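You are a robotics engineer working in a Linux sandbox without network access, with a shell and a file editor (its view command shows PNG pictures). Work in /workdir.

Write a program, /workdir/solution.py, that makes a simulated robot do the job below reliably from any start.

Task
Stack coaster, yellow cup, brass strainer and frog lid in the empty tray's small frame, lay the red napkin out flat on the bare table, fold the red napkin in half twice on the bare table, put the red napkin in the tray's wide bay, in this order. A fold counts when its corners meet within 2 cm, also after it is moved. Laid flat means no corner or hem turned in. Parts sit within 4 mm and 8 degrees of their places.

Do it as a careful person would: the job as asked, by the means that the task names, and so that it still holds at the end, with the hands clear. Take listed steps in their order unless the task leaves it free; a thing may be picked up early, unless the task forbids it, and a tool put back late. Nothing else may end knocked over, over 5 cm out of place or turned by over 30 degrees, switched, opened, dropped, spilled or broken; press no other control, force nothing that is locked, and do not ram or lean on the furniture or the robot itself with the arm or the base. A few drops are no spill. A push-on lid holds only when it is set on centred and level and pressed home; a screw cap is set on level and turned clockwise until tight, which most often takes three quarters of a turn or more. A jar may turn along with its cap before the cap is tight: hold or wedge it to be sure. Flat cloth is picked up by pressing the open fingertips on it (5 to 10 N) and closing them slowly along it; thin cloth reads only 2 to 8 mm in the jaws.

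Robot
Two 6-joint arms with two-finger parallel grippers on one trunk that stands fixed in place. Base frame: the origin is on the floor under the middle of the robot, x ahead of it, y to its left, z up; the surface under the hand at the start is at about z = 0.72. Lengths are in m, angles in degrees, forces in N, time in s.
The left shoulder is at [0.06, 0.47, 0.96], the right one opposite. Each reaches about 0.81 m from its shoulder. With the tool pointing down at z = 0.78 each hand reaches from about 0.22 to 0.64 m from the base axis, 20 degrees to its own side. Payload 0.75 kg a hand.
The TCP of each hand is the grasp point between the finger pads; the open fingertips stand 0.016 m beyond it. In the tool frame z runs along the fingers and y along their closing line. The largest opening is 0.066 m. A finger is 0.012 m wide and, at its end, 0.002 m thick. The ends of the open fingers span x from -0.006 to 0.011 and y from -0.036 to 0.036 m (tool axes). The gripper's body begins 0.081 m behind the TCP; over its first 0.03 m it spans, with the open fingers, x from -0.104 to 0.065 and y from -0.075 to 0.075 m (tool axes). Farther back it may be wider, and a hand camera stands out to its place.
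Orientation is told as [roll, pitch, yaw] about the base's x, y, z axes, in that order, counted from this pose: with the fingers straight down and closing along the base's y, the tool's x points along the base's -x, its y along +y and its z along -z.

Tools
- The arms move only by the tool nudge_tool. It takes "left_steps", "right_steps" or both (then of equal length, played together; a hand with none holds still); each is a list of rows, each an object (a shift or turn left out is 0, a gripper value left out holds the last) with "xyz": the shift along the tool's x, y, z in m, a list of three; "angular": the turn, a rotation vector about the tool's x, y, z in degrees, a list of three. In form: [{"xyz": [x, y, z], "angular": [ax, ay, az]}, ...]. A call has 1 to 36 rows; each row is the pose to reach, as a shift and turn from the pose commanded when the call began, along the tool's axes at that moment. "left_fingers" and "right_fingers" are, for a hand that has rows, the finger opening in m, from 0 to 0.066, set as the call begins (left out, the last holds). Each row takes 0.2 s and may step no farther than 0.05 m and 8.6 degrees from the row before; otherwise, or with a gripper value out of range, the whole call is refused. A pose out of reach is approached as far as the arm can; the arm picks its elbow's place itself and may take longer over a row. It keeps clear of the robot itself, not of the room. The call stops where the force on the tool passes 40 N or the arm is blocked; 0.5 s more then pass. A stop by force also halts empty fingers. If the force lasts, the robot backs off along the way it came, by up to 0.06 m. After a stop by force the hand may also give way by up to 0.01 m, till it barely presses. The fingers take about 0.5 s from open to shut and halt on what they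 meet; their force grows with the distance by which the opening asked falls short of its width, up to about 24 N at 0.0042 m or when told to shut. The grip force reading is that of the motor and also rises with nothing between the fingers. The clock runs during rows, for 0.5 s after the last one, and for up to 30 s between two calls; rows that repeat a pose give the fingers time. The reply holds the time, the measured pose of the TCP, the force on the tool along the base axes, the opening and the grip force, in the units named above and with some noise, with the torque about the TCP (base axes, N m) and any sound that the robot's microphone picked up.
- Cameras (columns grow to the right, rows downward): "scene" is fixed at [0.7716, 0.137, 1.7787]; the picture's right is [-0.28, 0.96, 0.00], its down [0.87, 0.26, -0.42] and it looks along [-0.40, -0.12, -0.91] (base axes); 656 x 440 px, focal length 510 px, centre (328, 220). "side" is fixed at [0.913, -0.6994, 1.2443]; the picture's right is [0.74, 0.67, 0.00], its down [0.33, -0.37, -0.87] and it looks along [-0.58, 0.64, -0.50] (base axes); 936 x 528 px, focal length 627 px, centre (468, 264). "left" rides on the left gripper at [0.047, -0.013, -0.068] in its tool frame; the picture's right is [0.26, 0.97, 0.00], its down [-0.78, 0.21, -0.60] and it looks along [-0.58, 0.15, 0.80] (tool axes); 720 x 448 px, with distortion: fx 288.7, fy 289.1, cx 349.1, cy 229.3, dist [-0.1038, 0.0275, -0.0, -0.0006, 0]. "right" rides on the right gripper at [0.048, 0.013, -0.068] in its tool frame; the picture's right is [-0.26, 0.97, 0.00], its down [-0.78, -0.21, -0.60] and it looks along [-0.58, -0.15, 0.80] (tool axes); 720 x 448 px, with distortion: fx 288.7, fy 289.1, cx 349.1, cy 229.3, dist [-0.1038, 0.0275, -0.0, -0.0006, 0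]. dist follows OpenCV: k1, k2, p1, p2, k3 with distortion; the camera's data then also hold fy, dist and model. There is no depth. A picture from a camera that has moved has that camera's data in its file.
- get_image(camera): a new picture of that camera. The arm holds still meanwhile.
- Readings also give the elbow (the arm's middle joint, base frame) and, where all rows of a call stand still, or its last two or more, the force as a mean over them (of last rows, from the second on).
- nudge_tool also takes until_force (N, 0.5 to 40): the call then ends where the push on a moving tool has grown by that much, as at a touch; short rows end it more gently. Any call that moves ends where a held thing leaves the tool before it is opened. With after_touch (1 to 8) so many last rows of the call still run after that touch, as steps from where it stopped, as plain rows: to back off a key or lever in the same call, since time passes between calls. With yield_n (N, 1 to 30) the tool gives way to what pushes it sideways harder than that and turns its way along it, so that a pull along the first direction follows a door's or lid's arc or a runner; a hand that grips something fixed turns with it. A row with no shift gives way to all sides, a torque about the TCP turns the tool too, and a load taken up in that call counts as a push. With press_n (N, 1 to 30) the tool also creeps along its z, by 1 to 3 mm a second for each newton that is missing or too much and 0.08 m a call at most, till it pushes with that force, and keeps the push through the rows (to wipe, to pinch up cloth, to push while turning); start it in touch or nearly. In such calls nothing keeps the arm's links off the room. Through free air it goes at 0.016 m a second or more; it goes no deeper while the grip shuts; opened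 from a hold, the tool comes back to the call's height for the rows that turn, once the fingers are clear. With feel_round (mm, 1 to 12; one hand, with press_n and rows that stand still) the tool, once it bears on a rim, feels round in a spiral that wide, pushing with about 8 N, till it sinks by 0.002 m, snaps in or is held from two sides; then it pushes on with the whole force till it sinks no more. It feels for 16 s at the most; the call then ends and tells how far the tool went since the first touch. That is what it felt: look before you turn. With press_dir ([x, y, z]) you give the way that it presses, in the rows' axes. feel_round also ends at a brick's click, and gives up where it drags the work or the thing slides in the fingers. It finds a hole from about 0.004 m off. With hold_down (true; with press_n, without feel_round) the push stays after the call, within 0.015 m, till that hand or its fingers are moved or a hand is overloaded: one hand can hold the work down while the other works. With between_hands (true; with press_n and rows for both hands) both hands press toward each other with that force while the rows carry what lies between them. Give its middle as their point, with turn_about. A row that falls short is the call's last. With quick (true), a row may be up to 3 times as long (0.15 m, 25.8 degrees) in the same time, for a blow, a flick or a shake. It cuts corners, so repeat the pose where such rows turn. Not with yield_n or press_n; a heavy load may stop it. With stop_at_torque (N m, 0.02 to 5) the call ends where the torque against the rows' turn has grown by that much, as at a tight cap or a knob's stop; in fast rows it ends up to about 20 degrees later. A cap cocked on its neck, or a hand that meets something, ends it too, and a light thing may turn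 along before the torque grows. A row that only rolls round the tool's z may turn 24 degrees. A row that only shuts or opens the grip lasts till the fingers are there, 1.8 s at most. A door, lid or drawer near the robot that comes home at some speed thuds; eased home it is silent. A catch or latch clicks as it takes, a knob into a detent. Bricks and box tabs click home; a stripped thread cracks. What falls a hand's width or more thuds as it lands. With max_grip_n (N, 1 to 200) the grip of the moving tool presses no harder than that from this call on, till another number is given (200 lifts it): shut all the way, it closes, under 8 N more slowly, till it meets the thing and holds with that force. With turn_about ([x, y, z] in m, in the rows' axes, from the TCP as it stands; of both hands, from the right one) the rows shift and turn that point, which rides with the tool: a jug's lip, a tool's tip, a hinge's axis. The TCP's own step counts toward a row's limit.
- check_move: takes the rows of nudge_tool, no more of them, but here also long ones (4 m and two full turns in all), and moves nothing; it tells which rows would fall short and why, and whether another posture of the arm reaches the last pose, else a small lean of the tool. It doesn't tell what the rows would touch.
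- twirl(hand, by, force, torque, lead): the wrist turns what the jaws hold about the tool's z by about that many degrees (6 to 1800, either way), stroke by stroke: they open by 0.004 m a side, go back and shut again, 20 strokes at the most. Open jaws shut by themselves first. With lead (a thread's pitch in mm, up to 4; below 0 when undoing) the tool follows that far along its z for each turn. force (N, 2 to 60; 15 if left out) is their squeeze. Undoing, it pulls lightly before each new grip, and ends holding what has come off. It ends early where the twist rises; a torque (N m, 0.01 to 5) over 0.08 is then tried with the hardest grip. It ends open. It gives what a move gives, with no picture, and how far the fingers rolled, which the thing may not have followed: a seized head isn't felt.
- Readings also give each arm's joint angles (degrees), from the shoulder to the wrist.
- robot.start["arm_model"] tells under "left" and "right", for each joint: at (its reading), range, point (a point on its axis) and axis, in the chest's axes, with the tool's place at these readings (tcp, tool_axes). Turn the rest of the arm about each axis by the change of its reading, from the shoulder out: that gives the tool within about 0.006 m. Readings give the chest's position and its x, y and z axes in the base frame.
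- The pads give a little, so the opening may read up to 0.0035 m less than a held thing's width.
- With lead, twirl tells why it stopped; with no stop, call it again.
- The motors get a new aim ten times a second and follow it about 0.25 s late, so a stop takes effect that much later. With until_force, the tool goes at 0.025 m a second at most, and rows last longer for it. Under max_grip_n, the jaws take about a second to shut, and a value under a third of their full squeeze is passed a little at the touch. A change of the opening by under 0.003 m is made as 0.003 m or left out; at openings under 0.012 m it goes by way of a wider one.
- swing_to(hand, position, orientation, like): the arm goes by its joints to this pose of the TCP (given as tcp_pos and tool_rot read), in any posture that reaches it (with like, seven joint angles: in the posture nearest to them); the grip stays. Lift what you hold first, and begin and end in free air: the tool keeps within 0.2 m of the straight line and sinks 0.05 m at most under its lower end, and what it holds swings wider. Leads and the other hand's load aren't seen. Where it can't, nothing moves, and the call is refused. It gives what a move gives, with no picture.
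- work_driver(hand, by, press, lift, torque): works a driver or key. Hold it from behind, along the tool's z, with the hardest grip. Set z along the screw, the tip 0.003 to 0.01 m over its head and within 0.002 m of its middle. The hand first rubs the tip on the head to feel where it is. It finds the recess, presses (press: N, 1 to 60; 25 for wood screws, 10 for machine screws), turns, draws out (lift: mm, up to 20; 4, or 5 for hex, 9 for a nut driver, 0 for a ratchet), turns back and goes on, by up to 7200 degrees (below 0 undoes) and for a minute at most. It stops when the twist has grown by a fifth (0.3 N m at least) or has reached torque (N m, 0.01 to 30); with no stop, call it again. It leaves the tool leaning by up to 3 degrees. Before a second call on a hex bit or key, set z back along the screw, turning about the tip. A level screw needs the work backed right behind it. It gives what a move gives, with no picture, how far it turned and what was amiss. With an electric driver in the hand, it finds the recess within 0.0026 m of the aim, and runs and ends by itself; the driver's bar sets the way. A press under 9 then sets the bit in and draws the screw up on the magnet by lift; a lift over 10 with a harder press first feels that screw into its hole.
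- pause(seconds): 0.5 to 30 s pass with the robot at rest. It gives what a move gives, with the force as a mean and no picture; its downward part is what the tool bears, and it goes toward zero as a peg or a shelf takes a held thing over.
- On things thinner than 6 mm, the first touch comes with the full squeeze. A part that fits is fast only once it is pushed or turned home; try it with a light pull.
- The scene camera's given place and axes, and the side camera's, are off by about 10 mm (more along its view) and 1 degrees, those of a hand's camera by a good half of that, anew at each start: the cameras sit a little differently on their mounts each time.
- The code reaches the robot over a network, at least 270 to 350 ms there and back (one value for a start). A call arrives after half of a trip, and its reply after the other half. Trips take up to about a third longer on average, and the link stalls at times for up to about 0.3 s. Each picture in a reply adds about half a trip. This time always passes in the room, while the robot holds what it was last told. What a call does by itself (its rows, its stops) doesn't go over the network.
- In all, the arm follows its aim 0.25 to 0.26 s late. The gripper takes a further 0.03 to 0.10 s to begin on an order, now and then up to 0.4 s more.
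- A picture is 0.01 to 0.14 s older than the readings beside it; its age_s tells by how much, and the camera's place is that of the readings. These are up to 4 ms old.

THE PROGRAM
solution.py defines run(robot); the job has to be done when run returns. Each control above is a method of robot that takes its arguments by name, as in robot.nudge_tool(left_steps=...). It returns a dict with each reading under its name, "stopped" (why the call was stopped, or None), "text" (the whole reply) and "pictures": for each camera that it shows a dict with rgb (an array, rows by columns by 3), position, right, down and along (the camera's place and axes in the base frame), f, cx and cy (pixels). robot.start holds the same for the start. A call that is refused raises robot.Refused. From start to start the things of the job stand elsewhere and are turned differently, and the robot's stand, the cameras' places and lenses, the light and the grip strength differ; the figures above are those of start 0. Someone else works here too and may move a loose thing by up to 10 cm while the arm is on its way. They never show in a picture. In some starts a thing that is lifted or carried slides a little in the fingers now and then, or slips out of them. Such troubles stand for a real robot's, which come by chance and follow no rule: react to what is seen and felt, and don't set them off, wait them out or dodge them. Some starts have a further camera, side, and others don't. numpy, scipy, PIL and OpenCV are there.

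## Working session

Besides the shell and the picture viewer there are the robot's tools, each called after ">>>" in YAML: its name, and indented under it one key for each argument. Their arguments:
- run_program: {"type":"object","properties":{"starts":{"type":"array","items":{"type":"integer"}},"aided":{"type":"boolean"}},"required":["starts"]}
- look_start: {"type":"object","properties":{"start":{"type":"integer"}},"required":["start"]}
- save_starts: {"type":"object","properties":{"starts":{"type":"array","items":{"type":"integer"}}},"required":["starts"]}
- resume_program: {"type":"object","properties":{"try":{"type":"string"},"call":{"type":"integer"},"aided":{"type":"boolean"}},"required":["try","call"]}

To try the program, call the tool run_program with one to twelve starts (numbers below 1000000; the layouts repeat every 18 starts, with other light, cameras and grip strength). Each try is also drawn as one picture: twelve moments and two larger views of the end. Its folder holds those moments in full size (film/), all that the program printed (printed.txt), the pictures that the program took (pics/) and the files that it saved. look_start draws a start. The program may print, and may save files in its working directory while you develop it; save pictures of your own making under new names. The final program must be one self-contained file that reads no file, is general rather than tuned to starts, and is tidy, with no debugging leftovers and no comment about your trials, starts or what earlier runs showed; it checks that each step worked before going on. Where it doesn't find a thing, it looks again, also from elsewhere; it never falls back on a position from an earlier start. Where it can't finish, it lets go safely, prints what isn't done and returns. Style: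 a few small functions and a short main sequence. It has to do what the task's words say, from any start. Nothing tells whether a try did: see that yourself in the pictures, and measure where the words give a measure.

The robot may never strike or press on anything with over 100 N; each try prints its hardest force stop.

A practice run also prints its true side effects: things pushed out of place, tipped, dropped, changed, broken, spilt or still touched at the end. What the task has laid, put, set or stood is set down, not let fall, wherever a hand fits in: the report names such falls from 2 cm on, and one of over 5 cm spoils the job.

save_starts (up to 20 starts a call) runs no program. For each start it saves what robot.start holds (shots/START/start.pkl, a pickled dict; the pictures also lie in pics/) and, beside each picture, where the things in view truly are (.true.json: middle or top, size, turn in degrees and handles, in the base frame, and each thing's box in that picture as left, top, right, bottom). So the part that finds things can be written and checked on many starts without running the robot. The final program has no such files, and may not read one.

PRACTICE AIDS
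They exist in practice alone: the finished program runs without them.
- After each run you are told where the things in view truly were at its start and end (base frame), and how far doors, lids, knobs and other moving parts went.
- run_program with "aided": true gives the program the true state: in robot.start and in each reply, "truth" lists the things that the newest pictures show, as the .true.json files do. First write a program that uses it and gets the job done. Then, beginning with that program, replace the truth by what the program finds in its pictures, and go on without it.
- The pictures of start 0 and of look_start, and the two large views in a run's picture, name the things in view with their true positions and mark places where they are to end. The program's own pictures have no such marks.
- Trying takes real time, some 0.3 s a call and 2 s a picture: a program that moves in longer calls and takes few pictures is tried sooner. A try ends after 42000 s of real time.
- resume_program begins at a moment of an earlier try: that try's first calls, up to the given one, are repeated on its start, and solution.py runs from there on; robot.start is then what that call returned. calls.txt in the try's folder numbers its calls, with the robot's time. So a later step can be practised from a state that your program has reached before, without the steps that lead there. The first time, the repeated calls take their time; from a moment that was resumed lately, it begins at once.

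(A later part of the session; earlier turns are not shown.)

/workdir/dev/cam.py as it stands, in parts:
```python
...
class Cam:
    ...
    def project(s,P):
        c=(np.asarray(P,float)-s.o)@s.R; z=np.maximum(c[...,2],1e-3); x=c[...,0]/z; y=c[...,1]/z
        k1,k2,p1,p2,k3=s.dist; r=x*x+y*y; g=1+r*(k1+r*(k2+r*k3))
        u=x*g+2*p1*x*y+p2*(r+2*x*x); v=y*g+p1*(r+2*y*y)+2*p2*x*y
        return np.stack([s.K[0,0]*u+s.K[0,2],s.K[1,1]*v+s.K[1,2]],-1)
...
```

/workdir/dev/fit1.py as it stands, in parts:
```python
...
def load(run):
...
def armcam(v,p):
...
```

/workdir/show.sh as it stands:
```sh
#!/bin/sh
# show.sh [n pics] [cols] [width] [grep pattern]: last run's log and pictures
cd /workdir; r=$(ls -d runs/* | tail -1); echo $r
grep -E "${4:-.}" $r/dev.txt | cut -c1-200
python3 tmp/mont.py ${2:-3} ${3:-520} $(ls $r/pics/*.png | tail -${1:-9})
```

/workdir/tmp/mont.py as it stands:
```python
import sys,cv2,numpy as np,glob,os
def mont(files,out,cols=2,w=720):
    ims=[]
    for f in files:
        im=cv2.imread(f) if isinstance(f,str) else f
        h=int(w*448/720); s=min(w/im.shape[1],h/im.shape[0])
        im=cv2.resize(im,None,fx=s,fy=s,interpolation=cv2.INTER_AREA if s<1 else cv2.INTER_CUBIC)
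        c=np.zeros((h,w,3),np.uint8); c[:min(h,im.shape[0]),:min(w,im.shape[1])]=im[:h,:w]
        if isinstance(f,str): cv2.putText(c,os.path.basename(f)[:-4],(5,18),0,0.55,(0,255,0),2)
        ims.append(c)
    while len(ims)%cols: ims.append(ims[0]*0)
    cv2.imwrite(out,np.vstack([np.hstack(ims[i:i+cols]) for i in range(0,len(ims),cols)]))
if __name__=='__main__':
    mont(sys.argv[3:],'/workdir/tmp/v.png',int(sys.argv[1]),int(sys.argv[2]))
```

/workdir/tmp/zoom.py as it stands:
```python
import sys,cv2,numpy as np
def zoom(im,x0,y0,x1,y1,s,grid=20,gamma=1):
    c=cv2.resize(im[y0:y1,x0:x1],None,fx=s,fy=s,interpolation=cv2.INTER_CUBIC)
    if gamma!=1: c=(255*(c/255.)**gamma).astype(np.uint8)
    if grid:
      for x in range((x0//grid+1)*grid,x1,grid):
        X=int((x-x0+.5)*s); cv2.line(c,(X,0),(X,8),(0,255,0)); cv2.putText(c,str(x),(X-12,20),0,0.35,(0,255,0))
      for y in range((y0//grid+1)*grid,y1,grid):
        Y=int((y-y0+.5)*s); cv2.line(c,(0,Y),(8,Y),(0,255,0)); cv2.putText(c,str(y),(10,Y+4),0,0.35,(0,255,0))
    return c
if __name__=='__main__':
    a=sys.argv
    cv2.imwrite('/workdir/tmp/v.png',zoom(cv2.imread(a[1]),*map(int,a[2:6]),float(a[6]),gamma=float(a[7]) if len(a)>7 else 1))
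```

>>> resume_program:
  try: "runs/006_start0"
  call: 125
  aided: true

```text
start 0: the program ran to its end; ended at 194 s after 8 calls; force stops 0; side effects: cup carved was pushed out of place; dish frog was pushed out of place; cup lotus was pushed out of place; guest napkin is still touched; picture: runs/007_start0/film.png
truly, at the start (base frame, m): wooden coaster middle [0.597, 0.286, 0.728], turned 164.0 degrees; yellow guest cup middle [0.587, 0.156, 0.745], turned 103.0 degrees; brass strainer middle [0.428, 0.124, 0.736], turned 94.0 degrees; frog lid middle [0.366, 0.035, 0.737], turned -45.0 degrees; red napkin middle [0.399, -0.296, 0.738], its own corners [[0.318, -0.228, 0.749], [0.323, -0.365, 0.748], [0.481, -0.365, 0.725], [0.466, -0.215, 0.73]], 31% lying open; bare table top [0.493, 0.04, 0.72], turned -90.0 degrees; tray's wide bay top [0.385, 0.364, 0.726], turned -90.0 degrees; guest tray middle [0.385, 0.32, 0.728], turned -90.0 degrees; bamboo dish middle [0.401, -0.297, 0.731], turned -86.0 degrees; spare wooden slat middle [0.692, 0.385, 0.886], turned -90.0 degrees; white-rimmed tasting cup middle [0.795, 0.153, 0.754], turned -160.0 degrees
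truly, at the end (base frame, m): wooden coaster middle [0.665, 0.268, 0.728], turned 167.0 degrees; yellow guest cup middle [0.387, 0.229, 0.751], turned 134.0 degrees; brass strainer middle [0.387, 0.229, 0.77], turned 136.0 degrees; frog lid middle [0.387, 0.228, 0.797], turned 10.0 degrees; red napkin middle [0.37, -0.091, 0.734], its own corners [[0.468, 0.028, 0.726], [0.451, -0.095, 0.724], [0.306, -0.168, 0.735], [0.417, -0.015, 0.754]], 32% lying open; bare table top [0.493, 0.04, 0.72], turned -90.0 degrees; tray's wide bay top [0.385, 0.364, 0.726], turned -90.0 degrees; bamboo dish middle [0.402, -0.297, 0.731], turned -85.0 degrees; guest tray middle [0.385, 0.32, 0.728], turned -90.0 degrees
```

```bash
cd /workdir; ./show.sh 4 2 760
```

```text
runs/007_start0
#1 t=181.3 11 {} r:[0.4857, -0.0075, 1.0994][7.8, -55.8, 36.5] F[-7.0, -9.2, -3.7] w0.0024  
#2 t=183.3 6 {} r:[0.4866, -0.0066, 1.1006][7.8, -56.0, 36.5] F[-6.4, -8.2, -2.6] w0.0024  
#3 pic {'camera': 'side'}
NAP [[0.502, 0.019, 0.753], [0.533, -0.042, 0.866], [0.511, 0.003, 1.084], [0.469, 0.029, 0.875]] 0.12 1.1
#4 t=189.4 23 {} r:[0.2922, -0.1636, 0.7605][1.8, -12.6, 39.8] F[2.1, 2.4, 3.3] w0.0024  
#5 pic {'camera': 'scene'}
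#6 pic {'camera': 'side'}
NAP [[0.469, 0.028, 0.726], [0.451, -0.094, 0.724], [0.306, -0.167, 0.736], [0.417, -0.014, 0.754]] 0.32 0.761
#7 t=193.1 9 {} l:[0.3588, 0.0728, 0.9][-2.4, -0.3, -48.1] F[-6.6, 7.8, -0.6] w0.0659  
#8 pic {'camera': 'left'}
42.95512342453003
```

View /workdir/tmp/v.png

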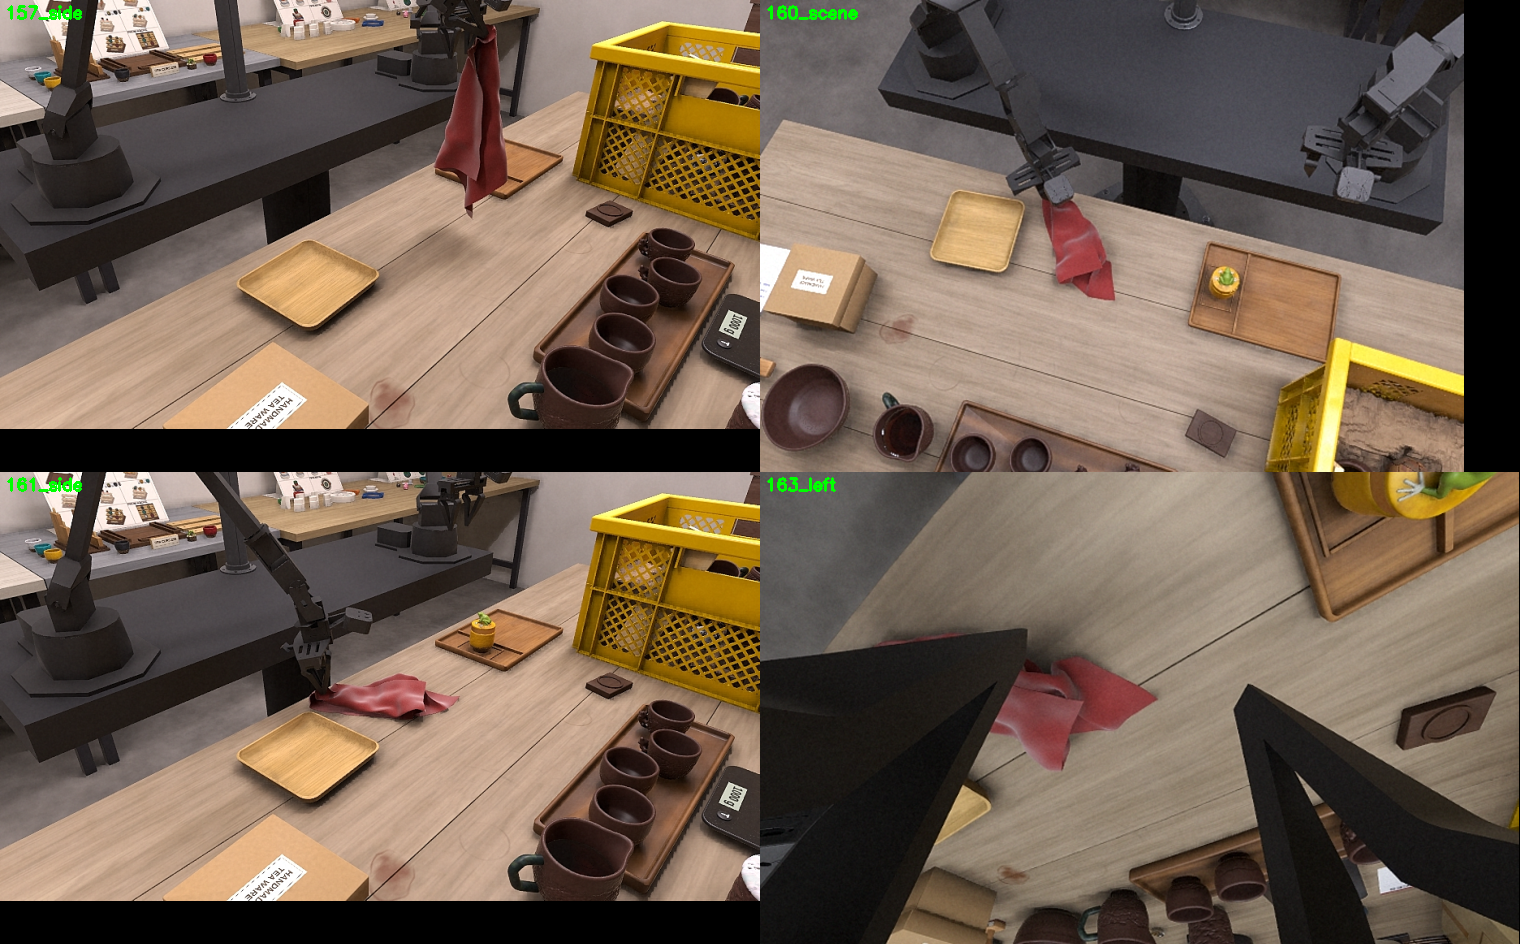

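```bash
cd /workdir; cat > tmp/t1.py <<'E'
import sys; sys.path.insert(0,'dev')
from fit2 import *
from zoom import zoom
start,V=load('runs/003_start0'); p=pickle.load(open('runs/003_start0/p2_right.pkl','rb'))[0]
W=[v for v in V if v['n']=='right']; ims=[]
for v in [W[i] for i in (0,1,2,3,5,7)]:
    c=armcam(v,p)[0]
    # rectified top view at z=.73, forward is up
    X,Y=np.meshgrid(np.arange(.51,.29,-.00042),np.arange(-.187,-.407,-.00042),indexing='ij')
    u=c.project(np.dstack([X,Y,X*0+.732])).astype(np.float32)
    im=cv2.remap(c.rgb[...,::-1],u[...,0],u[...,1],cv2.INTER_CUBIC)
    for k in v['T']['red napkin']['own_corners']:
        h=c.hit(c.project(np.array(k)),.732)[0]; cv2.circle(im,(int((-.187-h[1])/.00042),int((.51-h[0])/.00042)),4,(0,255,0),1)
    ims.append(im)
cv2.imwrite('tmp/v.png',np.vstack([np.hstack(ims[:3]),np.hstack(ims[3:])]))
E
python3 tmp/t1.py
```

```text
(no output)
```

View /workdir/tmp/v.png

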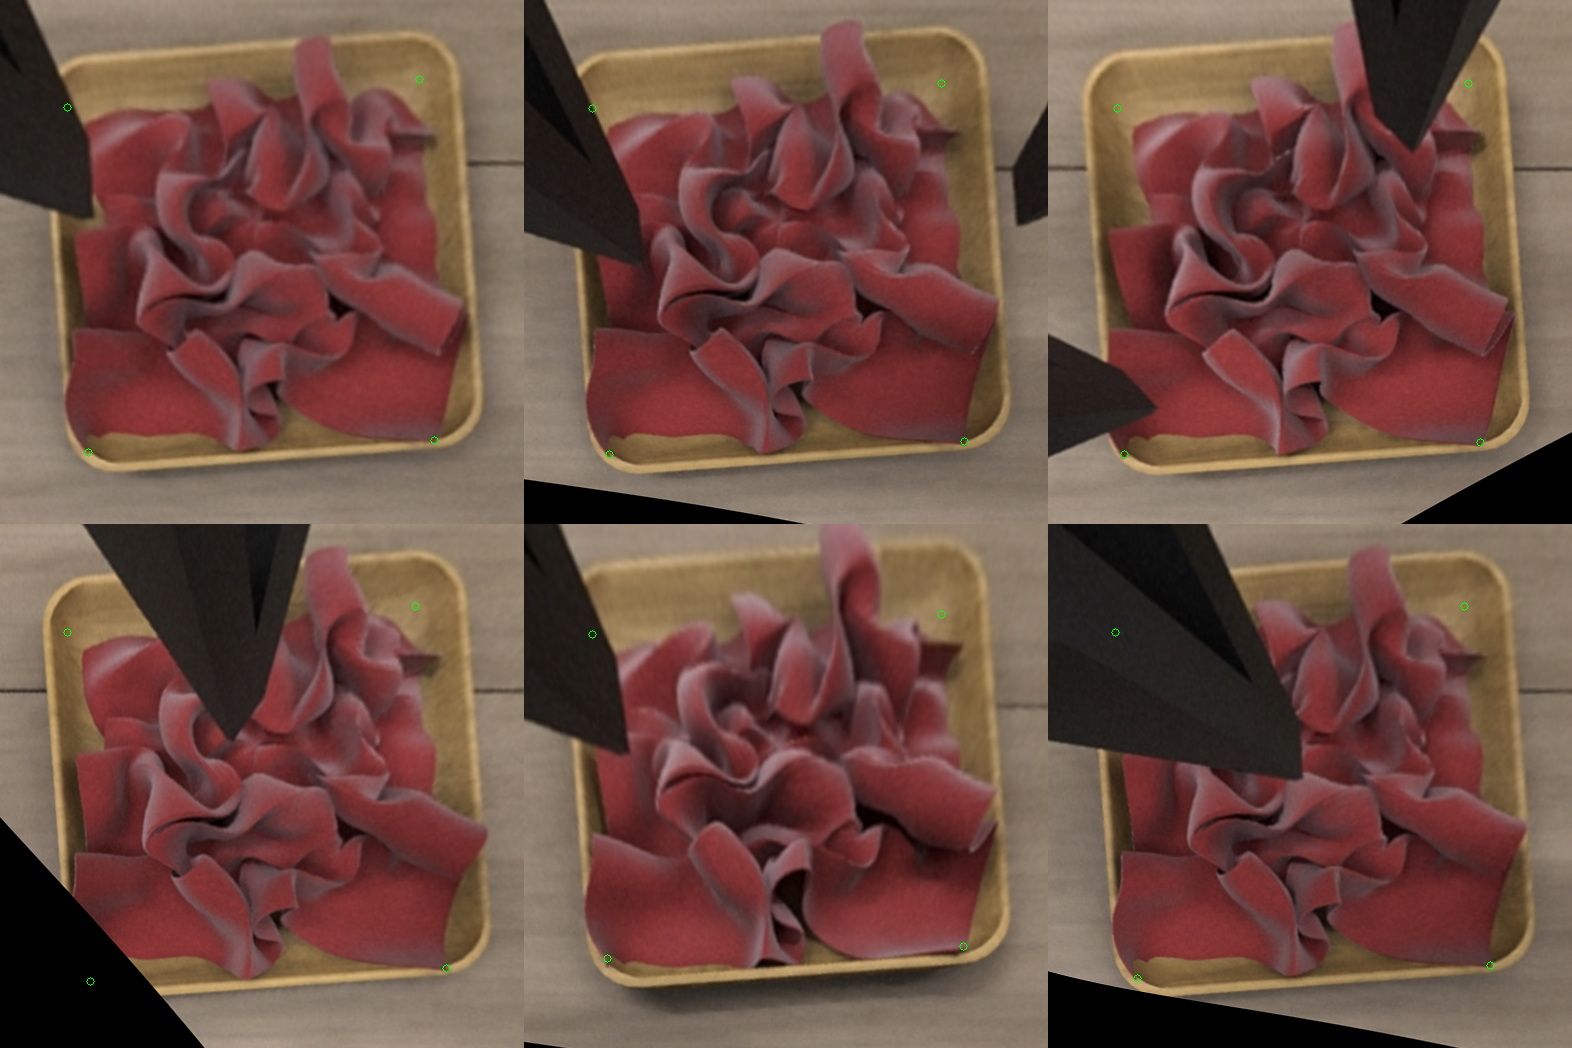

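```bash
cd /workdir && ls -la . src dev runs && cat build.sh show.sh && cat src/a_base.py src/b_robot.py
```

```text
.:
total 64
drwxr-xr-x 10 agent agent  4096 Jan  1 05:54 .
drwxr-xr-x 22 root  root   4096 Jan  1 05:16 ..
drwxr-xr-x  2 agent agent  4096 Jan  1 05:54 __pycache__
-rwxr-xr-x  1 agent agent   246 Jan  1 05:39 build.sh
drwxr-xr-x  2 agent agent  4096 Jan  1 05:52 dev
drwxr-xr-x  2 agent agent  4096 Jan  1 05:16 pics
drwxr-xr-x 10 agent agent  4096 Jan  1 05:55 runs
drwxr-xr-x 20 agent agent  4096 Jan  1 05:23 shots
-rwxr-xr-x  1 agent agent   255 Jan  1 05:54 show.sh
-rw-r--r--  1 agent agent 11769 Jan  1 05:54 solution.py
drwxr-xr-x  2 agent agent  4096 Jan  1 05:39 src
drwxr-xr-x  3 agent agent  4096 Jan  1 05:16 start0
drwxr-xr-x  2 agent agent  4096 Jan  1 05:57 tmp

dev:
total 60
drwxr-xr-x  2 agent agent 4096 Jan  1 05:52 .
drwxr-xr-x 10 agent agent 4096 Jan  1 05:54 ..
-rw-r--r--  1 agent agent 1177 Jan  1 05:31 cam.py
-rw-r--r--  1 agent agent 1022 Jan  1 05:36 col.py
-rw-r--r--  1 agent agent 5729 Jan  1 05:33 fit0.py
-rw-r--r--  1 agent agent 3914 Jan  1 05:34 fit1.py
-rw-r--r--  1 agent agent 4828 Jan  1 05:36 fit2.py
-rw-r--r--  1 agent agent 1252 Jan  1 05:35 fric.py
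-rw-r--r--  1 agent agent 2732 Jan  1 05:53 hooks.py
-rw-r--r--  1 agent agent 1402 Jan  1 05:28 kin.py
-rw-r--r--  1 agent agent 1287 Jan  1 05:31 sfm.py
-rw-r--r--  1 agent agent 1652 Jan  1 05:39 x1.py
-rw-r--r--  1 agent agent  424 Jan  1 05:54 x2.py

runs:
total 40
drwxr-xr-x 10 agent agent 4096 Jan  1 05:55 .
drwxr-xr-x 10 agent agent 4096 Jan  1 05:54 ..
drwxr-xr-x  4 agent agent 4096 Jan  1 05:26 002_start0
drwxr-xr-x  4 agent agent 4096 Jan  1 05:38 003_start0
drwxr-xr-x  4 agent agent 4096 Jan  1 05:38 003_start4
drwxr-xr-x  4 agent agent 4096 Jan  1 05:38 003_start8
drwxr-xr-x  4 agent agent 4096 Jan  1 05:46 004_start0
drwxr-xr-x  4 agent agent 4096 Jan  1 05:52 005_start0
drwxr-xr-x  4 agent agent 4096 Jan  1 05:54 006_start0
drwxr-xr-x  4 agent agent 4096 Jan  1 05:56 007_start0

src:
total 20
drwxr-xr-x  2 agent agent 4096 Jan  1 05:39 .
drwxr-xr-x 10 agent agent 4096 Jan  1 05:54 ..
-rw-r--r--  1 agent agent 2326 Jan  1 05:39 a_base.py
-rw-r--r--  1 agent agent 6287 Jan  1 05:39 b_robot.py
#!/bin/sh
# usage: build.sh [dev main]; without argument: the final program
cd /workdir
if [ -n "$1" ]; then cat src/*.py dev/hooks.py "$@" > solution.py; else cat src/*.py > solution.py; fi
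python3 -m py_compile solution.py && wc -l solution.py
#!/bin/sh
# show.sh [n pics] [cols] [width] [grep pattern]: last run's log and pictures
cd /workdir; r=$(ls -d runs/* | tail -1); echo $r
grep -E "${4:-.}" $r/dev.txt | cut -c1-200
python3 tmp/mont.py ${2:-3} ${3:-520} $(ls $r/pics/*.png | tail -${1:-9})
"""Stacks a guest tea set in its tray, then lays out, folds and stows the napkin.

The scene camera finds things and checks each step; the hand cameras calibrate the arms
and measure close up. A hand's pose is that of the point between its fingertips.
Lengths are in metres and angles in degrees unless a comment says otherwise.
"""
import copy

import cv2
import numpy as np
from scipy import ndimage
from scipy.optimize import least_squares
from scipy.spatial.transform import Rotation

TABLE = 0.72                 # height of the table top
TIP = 0.016                  # fingertips beyond the TCP
OPEN = 0.066                 # largest finger opening
UP = np.array([0.0, 0.0, 1.0])


class Trouble(Exception):
    """A step that could not be done."""


# ---------------------------------------------------------------- geometry

def turn(vector):
    """Rotation matrix of a rotation vector in radians."""
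    return cv2.Rodrigues(np.asarray(vector, float))[0]


def frame(rotation=np.eye(3), position=(0, 0, 0)):
    pose = np.eye(4)
    pose[:3, :3], pose[:3, 3] = rotation, position
    return pose


def level(position, yaw=0.0):
    return frame(turn(UP * np.radians(yaw)), position)


def hand_pose(tip, yaw=0.0, lean=0.0):
    """Fingers down, closing across the heading yaw and leaning toward it."""
    return level(tip, yaw) @ frame(turn([0, -np.radians(lean), 0]) @ np.diag([-1.0, 1, -1]))


def shifted(pose, by):
    return frame(position=by) @ pose


def apply(pose, points):
    return np.asarray(points) @ pose[:3, :3].T + pose[:3, 3]


def gap(a, b):
    """Shift and rotation vector (radians) from pose a to pose b, in base axes."""
    return b[:3, 3] - a[:3, 3], Rotation.from_matrix(b[:3, :3] @ a[:3, :3].T).as_rotvec()


def between(a, b, share):
    shift, spin = gap(a, b)
    return frame(turn(spin * share) @ a[:3, :3], a[:3, 3] + shift * share)


def norm(v):
    return np.linalg.norm(v, axis=-1)


def unit(v):
    return v / (norm(v)[..., None] + 1e-12)


def heading(v):
    return np.degrees(np.arctan2(v[1], v[0]))


def toward(yaw):
    return np.array([np.cos(np.radians(yaw)), np.sin(np.radians(yaw)), 0.0])


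def wrap(angle, period=360):
    return (angle + period / 2) % period - period / 2


def at_height(point, height):
    return np.array([point[0], point[1], TABLE + height])


# ---------------------------------------------------------------- the robot

class Arm:
    """Kinematics of one arm, with the errors that its readings do not show."""

    JOINTS = [0, 1, 3, 4, 5, 6]
    # Spread of the errors: joint zeros (radians), base shift, camera shift and turn.
    SPREAD = np.array([.012, .008, .008, .04, .04, .05] + [.006] * 3 + [.004] * 3 + [.008] * 3)

    def __init__(self, side, start):
        model, chest = start["arm_model"][side], np.array(start["chest position"])
        self.side = side
        self.zero = np.radians(model["at"])[self.JOINTS]
        self.limits = np.radians(model["range"])[self.JOINTS]
        self.points = np.array(model["point"])[self.JOINTS] + chest
        self.axes = unit(np.array(model["axis"])[self.JOINTS])
        tool = Rotation.from_matrix(np.array(model["tool_axes"]).T).as_matrix()
        self.tool = frame(tool, model["tcp"] + chest) @ frame(position=UP * TIP)
        self.shoulder = self.points[1]
        self.error = np.zeros(len(self.SPREAD))
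        self.note(start)
        self.sent, self.trim = self.read, np.zeros(6)

    def note(self, reply):
        angles = Rotation.from_euler("xyz", reply[self.side + "_tool_rot"], degrees=True)
        tcp = frame(angles.as_matrix() @ np.diag([-1.0, 1, -1]), reply[self.side + "_tcp_pos"])
        self.read = tcp @ frame(position=UP * TIP)
        self.joints = np.radians(reply[self.side + "_joint angles"])[self.JOINTS]
        self.width = reply[self.side + "_grip_width"]

    def chain(self, joints):
        """The hand's pose, and a point and the axis of each joint."""
        pose, points, axes = np.eye(4), [], []
        for point, axis, angle in zip(self.points, self.axes, joints - self.zero):
            points.append(apply(pose, point))
            axes.append(pose[:3, :3] @ axis)
            spin = turn(axis * angle)
            pose = pose @ frame(spin, point - spin @ point)
        return pose @ self.tool, np.array(points), np.array(axes)

    def solve(self, pose, joints):
        """Joint angles near the given ones for a pose, and how far they miss it."""
        for _ in range(25):
            now, points, axes = self.chain(joints)
            miss = np.concatenate(gap(now, pose))
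            if norm(miss) < 2e-5:
                break
            slope = np.hstack([np.cross(axes, now[:3, 3] - points), axes]).T
            step = slope.T @ np.linalg.solve(slope @ slope.T + 1e-4 * np.eye(6), miss)
            joints = np.clip(joints + step / max(1, 2 * norm(step)), *self.limits.T)
        return joints, norm(miss)

    def correction(self, joints, error):
        """Takes a pose as read at these joint angles to the true one."""
        true = shifted(self.chain(joints + error[:6])[0], error[6:9])
        return true @ np.linalg.inv(self.chain(joints)[0])

    @property
    def pose(self):
        return self.correction(self.joints, self.error) @ self.read

    @property
    def tip(self):
        return self.pose[:3, 3]

    @property
    def aim(self):
        return self.correction(self.joints, self.error) @ self.sent

    def as_read(self, poses):
        """The poses to command so that the hand truly takes the given ones."""
        joints, out = self.joints + self.error[:6], []
        for pose in poses:
            joints, _ = self.solve(shifted(pose, -self.error[6:9]), joints)
            out.append(np.linalg.inv(self.correction(joints - self.error[:6], self.error)) @ pose)
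        return out


class Rig:
    """Both arms and the cameras."""

    def __init__(self, robot):
        self.robot = robot
        self.left, self.right = Arm("left", robot.start), Arm("right", robot.start)
        self.arms = (self.left, self.right)

    def move(self, paths, speed=0.18, rest=0, grip=None, **options):
        """Takes each hand through its list of poses, in step. True unless it was stopped."""
        lasts, dense = {arm: arm.aim for arm in paths}, {arm: [] for arm in paths}
        for goals in zip(*paths.values()):
            goals = dict(zip(paths, goals))
            gaps = [gap(lasts[arm], goals[arm]) for arm in paths]
            count = max(max(norm(s) / (0.2 * speed), np.degrees(norm(r)) / 7) for s, r in gaps)
            count = max(1, int(np.ceil(count)))
            for arm in paths:
                dense[arm] += [between(lasts[arm], goals[arm], (k + 1) / count) for k in range(count)]
            lasts = goals
        dense = {arm: arm.as_read(poses + poses[-1:] * rest) for arm, poses in dense.items()}
        for first in range(0, len(dense[next(iter(paths))]), 36):
            if not self.send({arm: poses[first:first + 36] for arm, poses in dense.items()}, grip, options):
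                return False
        return True

    def send(self, commands, grip, options):
        call = dict(options)
        for arm, poses in commands.items():
            rows = [np.linalg.inv(arm.sent) @ pose for pose in poses]
            rows = [frame(position=UP * TIP) @ row @ frame(position=-UP * TIP) for row in rows]
            call[arm.side + "_steps"] = [
                {"xyz": row[:3, 3].tolist(),
                 "angular": Rotation.from_matrix(row[:3, :3]).as_rotvec(degrees=True).tolist()}
                for row in rows]
            if grip is not None:
                call[arm.side + "_fingers"] = float(grip)
        reply = self.robot.nudge_tool(**call)
        for arm in self.arms:
            arm.note(reply)
        for arm, poses in commands.items():
            arm.sent = arm.read if reply["stopped"] or "press_n" in options else poses[-1]
        return not reply["stopped"]

    def settle(self, goals, within=0.001, tries=4):
        """Leads the commands on until the lagging hands stand at their goals."""
        for _ in range(tries):
            gaps = {arm: gap(arm.pose, goal) for arm, goal in goals.items()}
            if all(norm(s) < within and norm(r) < 10 * within for s, r in gaps.values()):
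                return True
            self.move({arm: [frame(turn(r) @ arm.aim[:3, :3], arm.aim[:3, 3] + s)]
                       for arm, (s, r) in gaps.items()}, speed=0.05, rest=1)
        return False

    def fingers(self, arms, width, rows=3, **options):
        self.send({arm: [arm.sent] * rows for arm in arms}, width, options)
```

```bash
cd /workdir && cat dev/hooks.py dev/x1.py dev/x2.py dev/cam.py; nproc; free -g
```

```text
# ---- dev hooks
import pickle, os, time, builtins, traceback
np.set_printoptions(precision=4,suppress=True,linewidth=200)
LOGF=open('dev.txt','w')
def log(*a):
    print(*a,file=LOGF); LOGF.flush()
class Spy:
    def __init__(s,robot):
        s.r=robot; s.start=robot.start; s.Refused=robot.Refused; s.n=0; s.T={}; s.last=robot.start; s.see(robot.start); s.pics=[]
    def see(s,r):
        for t in r.get('truth',[]) or []: s.T[t['name']]=t
    def nudge_tool(s,**k):
        s.n+=1; r=s.r.nudge_tool(**k); s.see(r); s.last=r
        hs=[h for h in ('left','right') if h+'_steps' in k]
        log(f"#{s.n} t={r['t']}",len(k[hs[0]+'_steps']),{a:b for a,b in k.items() if 'steps' not in a},*[f"{h[0]}:{r[h+'_tcp_pos']}{r[h+'_tool_rot']} F{r[h+'_force']} w{r[h+'_grip_width']}" for h in hs],r['stopped'] or '',[l for l in r['text'].split('\n') if not l.startswith(('t:','left','right','chest','stop'))] or '')
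        return r
    def get_image(s,**k):
        s.n+=1; r=s.r.get_image(**k); s.see(r); log(f'#{s.n} pic',k)
        s.pics.append((s.n,k['camera'],{a:b for a,b in s.last.items() if a not in('pictures','arm_model')},{a:b for a,b in r['pictures'][k['camera']].items() if a!='rgb'},r.get('truth')))
        return r
    def __getattr__(s,a):
        def f(**k):
            s.n+=1; r=getattr(s.r,a)(**k); log(f'#{s.n}',a,r['text'][:300] if a=='check_move' else ''); return r
        return f
def load_cal(rig,run):
    for arm in rig.arms:
        p=pickle.load(open(f'/workdir/{run}/p2_{arm.side}.pkl','rb'))[0]
        arm.error=np.r_[p[:6],p[18:21],p[6:12]]
        arm.error[4]+=p[16]*0.0
def nap(R,*cams):
    for c in cams or ['scene']: R.get_image(camera=c)
    t=R.T['red napkin']; log('NAP',t['own_corners'],t['lies_open'],t['top_z']); return np.array(t['own_corners'])
def devrig(robot,run='runs/003_start0',start=0):
    R=Spy(robot)
    if 'arm_model' not in R.start:
        log('no arm model'); R.start=dict(R.start); R.start['arm_model']=pickle.load(open(f'/workdir/shots/{start}/start.pkl','rb'))['arm_model']
    rig=Rig(R)
    if run: load_cal(rig,run)
    return R,rig
def tpinch(R,rig,A,p,yaw,lean=0,w=.05,press=7,floor=0,pics=False,**k):
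    g=hand_pose(at_height(p,floor),yaw,lean)
    rig.move({A:[shifted(g,UP*.08),shifted(g,UP*.04)]},grip=w); rig.settle({A:shifted(g,UP*.04)},.002,1)
    rig.move({A:[shifted(g,UP*.003)]},speed=.05); log('down',(A.tip-g[:3,3])*1000)
    d=(-A.pose[2,:3]).tolist()
    rig.send({A:[A.sent]*6},None,dict(press_n=press,press_dir=d)); log('pressed',(A.tip-g[:3,3])*1000)
    if pics: R.get_image(camera=A.side)
    rig.send({A:[A.sent]*6},0,dict(press_n=press,press_dir=d,**k)); log('shut',(A.tip-g[:3,3])*1000)
    if pics: R.get_image(camera=A.side)
    return g
def run(robot):
    R=Spy(robot); rig=Rig(R); load_cal(rig,'runs/003_start0'); L=rig.left
    T=R.T; tray=np.array(T['guest tray']['centre']); spot=tray+[0,-.0915,0]
    z=0.006
    for name,gz,seat,lean in [('wooden coaster',.003,.006,15),('yellow guest cup',.025,.020,15),('brass strainer',.021,.046,0),('frog lid',.003,.071,0)]:
        R.get_image(camera='scene'); t=T[name]; c=np.array(t['centre'])
        yaw=wrap(t['yaw']+90,180) if 'coaster' in name else heading(c-L.shoulder)
        if 'coaster' in name and yaw>60: yaw-=180
        if 'coaster' in name: lean=0
        g=hand_pose(at_height(c,gz),yaw,lean)
        if 'coaster' in name:
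            g=hand_pose(at_height(c,gz),74,0)
        rig.move({L:[shifted(g,UP*.13),shifted(g,UP*.06)]},grip=OPEN); rig.settle({L:shifted(g,UP*.06)}); R.get_image(camera='left')
        rig.move({L:[shifted(g,UP*.004)]},speed=.06); rig.settle({L:g}); log('at',L.tip-g[:3,3]); R.get_image(camera='left')
        rig.fingers([L],0,max_grip_n=15); R.get_image(camera='left')
        p=hand_pose(at_height(spot,gz+seat),0,lean)
        rig.move({L:[shifted(g,UP*.12),shifted(p,UP*.08),shifted(p,UP*.035)]},speed=.12); rig.settle({L:shifted(p,UP*.035)}); R.get_image(camera='left')
        rig.move({L:[shifted(p,UP*.004)]},speed=.04); rig.settle({L:p},tries=2); log('at',L.tip-p[:3,3]); R.get_image(camera='left')
        rig.fingers([L],OPEN); rig.move({L:[shifted(p,UP*.06)]},speed=.08); R.get_image(camera='left'); log(T[name])
        rig.move({L:[shifted(p,UP*.12)]})
    rig.move({L:[hand_pose([.22,.35,.95])]}); R.get_image(camera='scene')
    pickle.dump((robot.start,R.pics),open('log.pkl','wb'))
def run(robot):
    R,rig=devrig(robot); L,A=rig.arms
    t=time.time()
    rig.move({A:[hand_pose([.42,-.25,1.09],45,30),hand_pose([.50,.0,1.09],45,55)]},speed=.15); rig.fingers([A],None,6); nap(R,'side')
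    rig.move({A:[hand_pose([.48,-.02,1.0],45,40),hand_pose([.29,-.17,.74],45,10)]},speed=.1); nap(R,'scene','side')
    rig.move({L:[hand_pose([.36,.07,.88],-50,0)]}); R.get_image(camera='left')
    log(time.time()-t)
import numpy as np, cv2
from scipy.spatial.transform import Rotation as Rot
class Cam:
    def __init__(s,p):
        s.rgb=p['rgb']; s.o=np.array(p['position'],float); s.R=Rot.from_matrix(np.array([p['right'],p['down'],p['along']]).T).as_matrix()
        s.K=np.array([[p['f'],0,p['cx']],[0,p.get('fy',p['f']),p['cy']],[0,0,1.]]); s.dist=np.array(p.get('dist',np.zeros(5)),float)
    def moved(s,x):
        import copy
        c=copy.copy(s); c.R=Rot.from_rotvec(x[3:6]).as_matrix()@s.R; c.o=s.o+x[:3]; return c
    def project(s,P):
        c=(np.asarray(P,float)-s.o)@s.R; z=np.maximum(c[...,2],1e-3); x=c[...,0]/z; y=c[...,1]/z
        k1,k2,p1,p2,k3=s.dist; r=x*x+y*y; g=1+r*(k1+r*(k2+r*k3))
        u=x*g+2*p1*x*y+p2*(r+2*x*x); v=y*g+p1*(r+2*y*y)+2*p2*x*y
        return np.stack([s.K[0,0]*u+s.K[0,2],s.K[1,1]*v+s.K[1,2]],-1)
    def norm(s,uv):
        return cv2.undistortPointsIter(np.asarray(uv,float).reshape(-1,1,2),s.K,s.dist,None,None,(3,30,1e-9)).reshape(-1,2)
    def ray(s,uv):
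        n=s.norm(uv); d=np.c_[n,np.ones(len(n))]@s.R.T; return d/np.linalg.norm(d,axis=1)[:,None]
    def hit(s,uv,z):
        d=s.ray(uv); return s.o+d*((z-s.o[2])/d[:,2])[:,None]
2
               total        used        free      shared  buff/cache   available
Mem:               3           0           3           0           0           3
Swap:              0           0           0
```

View /workdir/start0/pics/000_scene.png

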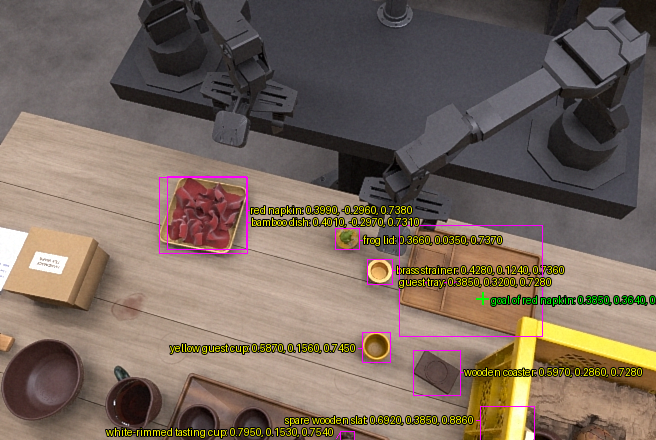

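```bash
cd /workdir && ls runs/00[5-7]*/pics && cat runs/006_start0/dev.txt | cut -c1-250 && cat runs/007_start0/dev.txt | cut -c1-250 && python3 -c "
import json
for t in json.load(open('shots/0/pics/000_scene.true.json')): print(t)
" | cut -c1-600
```

```text
runs/005_start0/pics:
150_scene.json
150_scene.png
153_right.json
153_right.png
155_right.json
155_right.png
159_right.json
159_right.png
161_right.json
161_right.png
162_side.json
162_side.png
165_side.json
165_side.png
169_side.json
169_side.png
170_right.json
170_right.png

runs/006_start0/pics:
140_scene.json
140_scene.png
145_right.json
145_right.png
148_right.json
148_right.png
150_right.json
150_right.png
151_side.json
151_side.png
154_side.json
154_side.png
155_right.json
155_right.png

runs/007_start0/pics:
157_side.json
157_side.png
160_scene.json
160_scene.png
161_side.json
161_side.png
163_left.json
163_left.png
#1 pic {'camera': 'scene'}
NAP [[0.318, -0.228, 0.749], [0.323, -0.365, 0.748], [0.481, -0.365, 0.725], [0.466, -0.215, 0.73]] 0.31 0.766
#2 t=163.3 12 {'right_fingers': 0.05} r:[0.459, -0.3424, 0.7802][1.0, -2.8, 44.9] F[3.4, 0.4, 3.1] w0.05  
#3 t=164.6 2 {} r:[0.4577, -0.3444, 0.7746][0.8, -2.1, 44.5] F[0.5, 0.2, 3.4] w0.05  
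#4 t=166.2 4 {} r:[0.4578, -0.3419, 0.7432][0.7, -2.4, 44.4] F[-1.7, -0.4, 7.5] w0.0497  
down [0.3229 3.6279 7.2804]
#5 t=168.3 6 {'press_n': 7, 'press_dir': [0.006783088268006659, -0.0023644424627474975, 0.9999741992298548]} r:[0.4583, -0.3418, 0.7433][0.9, -2.6, 44.2] F[-4.8, -2.2, 10.1] w0.0497  
pressed [0.7778 3.8777 7.3513]
#6 pic {'camera': 'right'}
#7 t=171.7 6 {'press_n': 7, 'press_dir': [0.006783088268006659, -0.0023644424627474975, 0.9999741992298548], 'right_fingers': 0.0} r:[0.4582, -0.3398, 0.7421][0.9, -2.7, 44.9] F[-4.1, -1.0, 8.0] w0.0024  
shut [0.6669 5.9753 6.1278]
#8 pic {'camera': 'right'}
#9 t=173.7 3 {} r:[0.4549, -0.346, 0.7741][1.1, -1.4, 44.5] F[7.7, 2.8, -5.3] w0.0024  
#10 pic {'camera': 'right'}
#11 pic {'camera': 'side'}
NAP [[0.318, -0.227, 0.748], [0.324, -0.366, 0.748], [0.464, -0.35, 0.749], [0.467, -0.215, 0.729]] 0.32 0.772
#12 t=178.2 12 {} r:[0.3991, -0.2562, 1.0568][3.4, -30.8, 44.1] F[8.3, 3.8, 2.3] w0.0024  
#13 pic {'camera': 'side'}
#14 pic {'camera': 'right'}
NAP [[0.35, -0.227, 0.725], [0.453, -0.274, 0.829], [0.417, -0.252, 1.032], [0.385, -0.212, 0.824]] 0.13 1.053
#1 t=181.3 11 {} r:[0.4857, -0.0075, 1.0994][7.8, -55.8, 36.5] F[-7.0, -9.2, -3.7] w0.0024  
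#2 t=183.3 6 {} r:[0.4866, -0.0066, 1.1006][7.8, -56.0, 36.5] F[-6.4, -8.2, -2.6] w0.0024  
#3 pic {'camera': 'side'}
NAP [[0.502, 0.019, 0.753], [0.533, -0.042, 0.866], [0.511, 0.003, 1.084], [0.469, 0.029, 0.875]] 0.12 1.1
#4 t=189.4 23 {} r:[0.2922, -0.1636, 0.7605][1.8, -12.6, 39.8] F[2.1, 2.4, 3.3] w0.0024  
#5 pic {'camera': 'scene'}
#6 pic {'camera': 'side'}
NAP [[0.469, 0.028, 0.726], [0.451, -0.094, 0.724], [0.306, -0.167, 0.736], [0.417, -0.014, 0.754]] 0.32 0.761
#7 t=193.1 9 {} l:[0.3588, 0.0728, 0.9][-2.4, -0.3, -48.1] F[-6.6, 7.8, -0.6] w0.0659  
#8 pic {'camera': 'left'}
42.95512342453003
time_s
things
```

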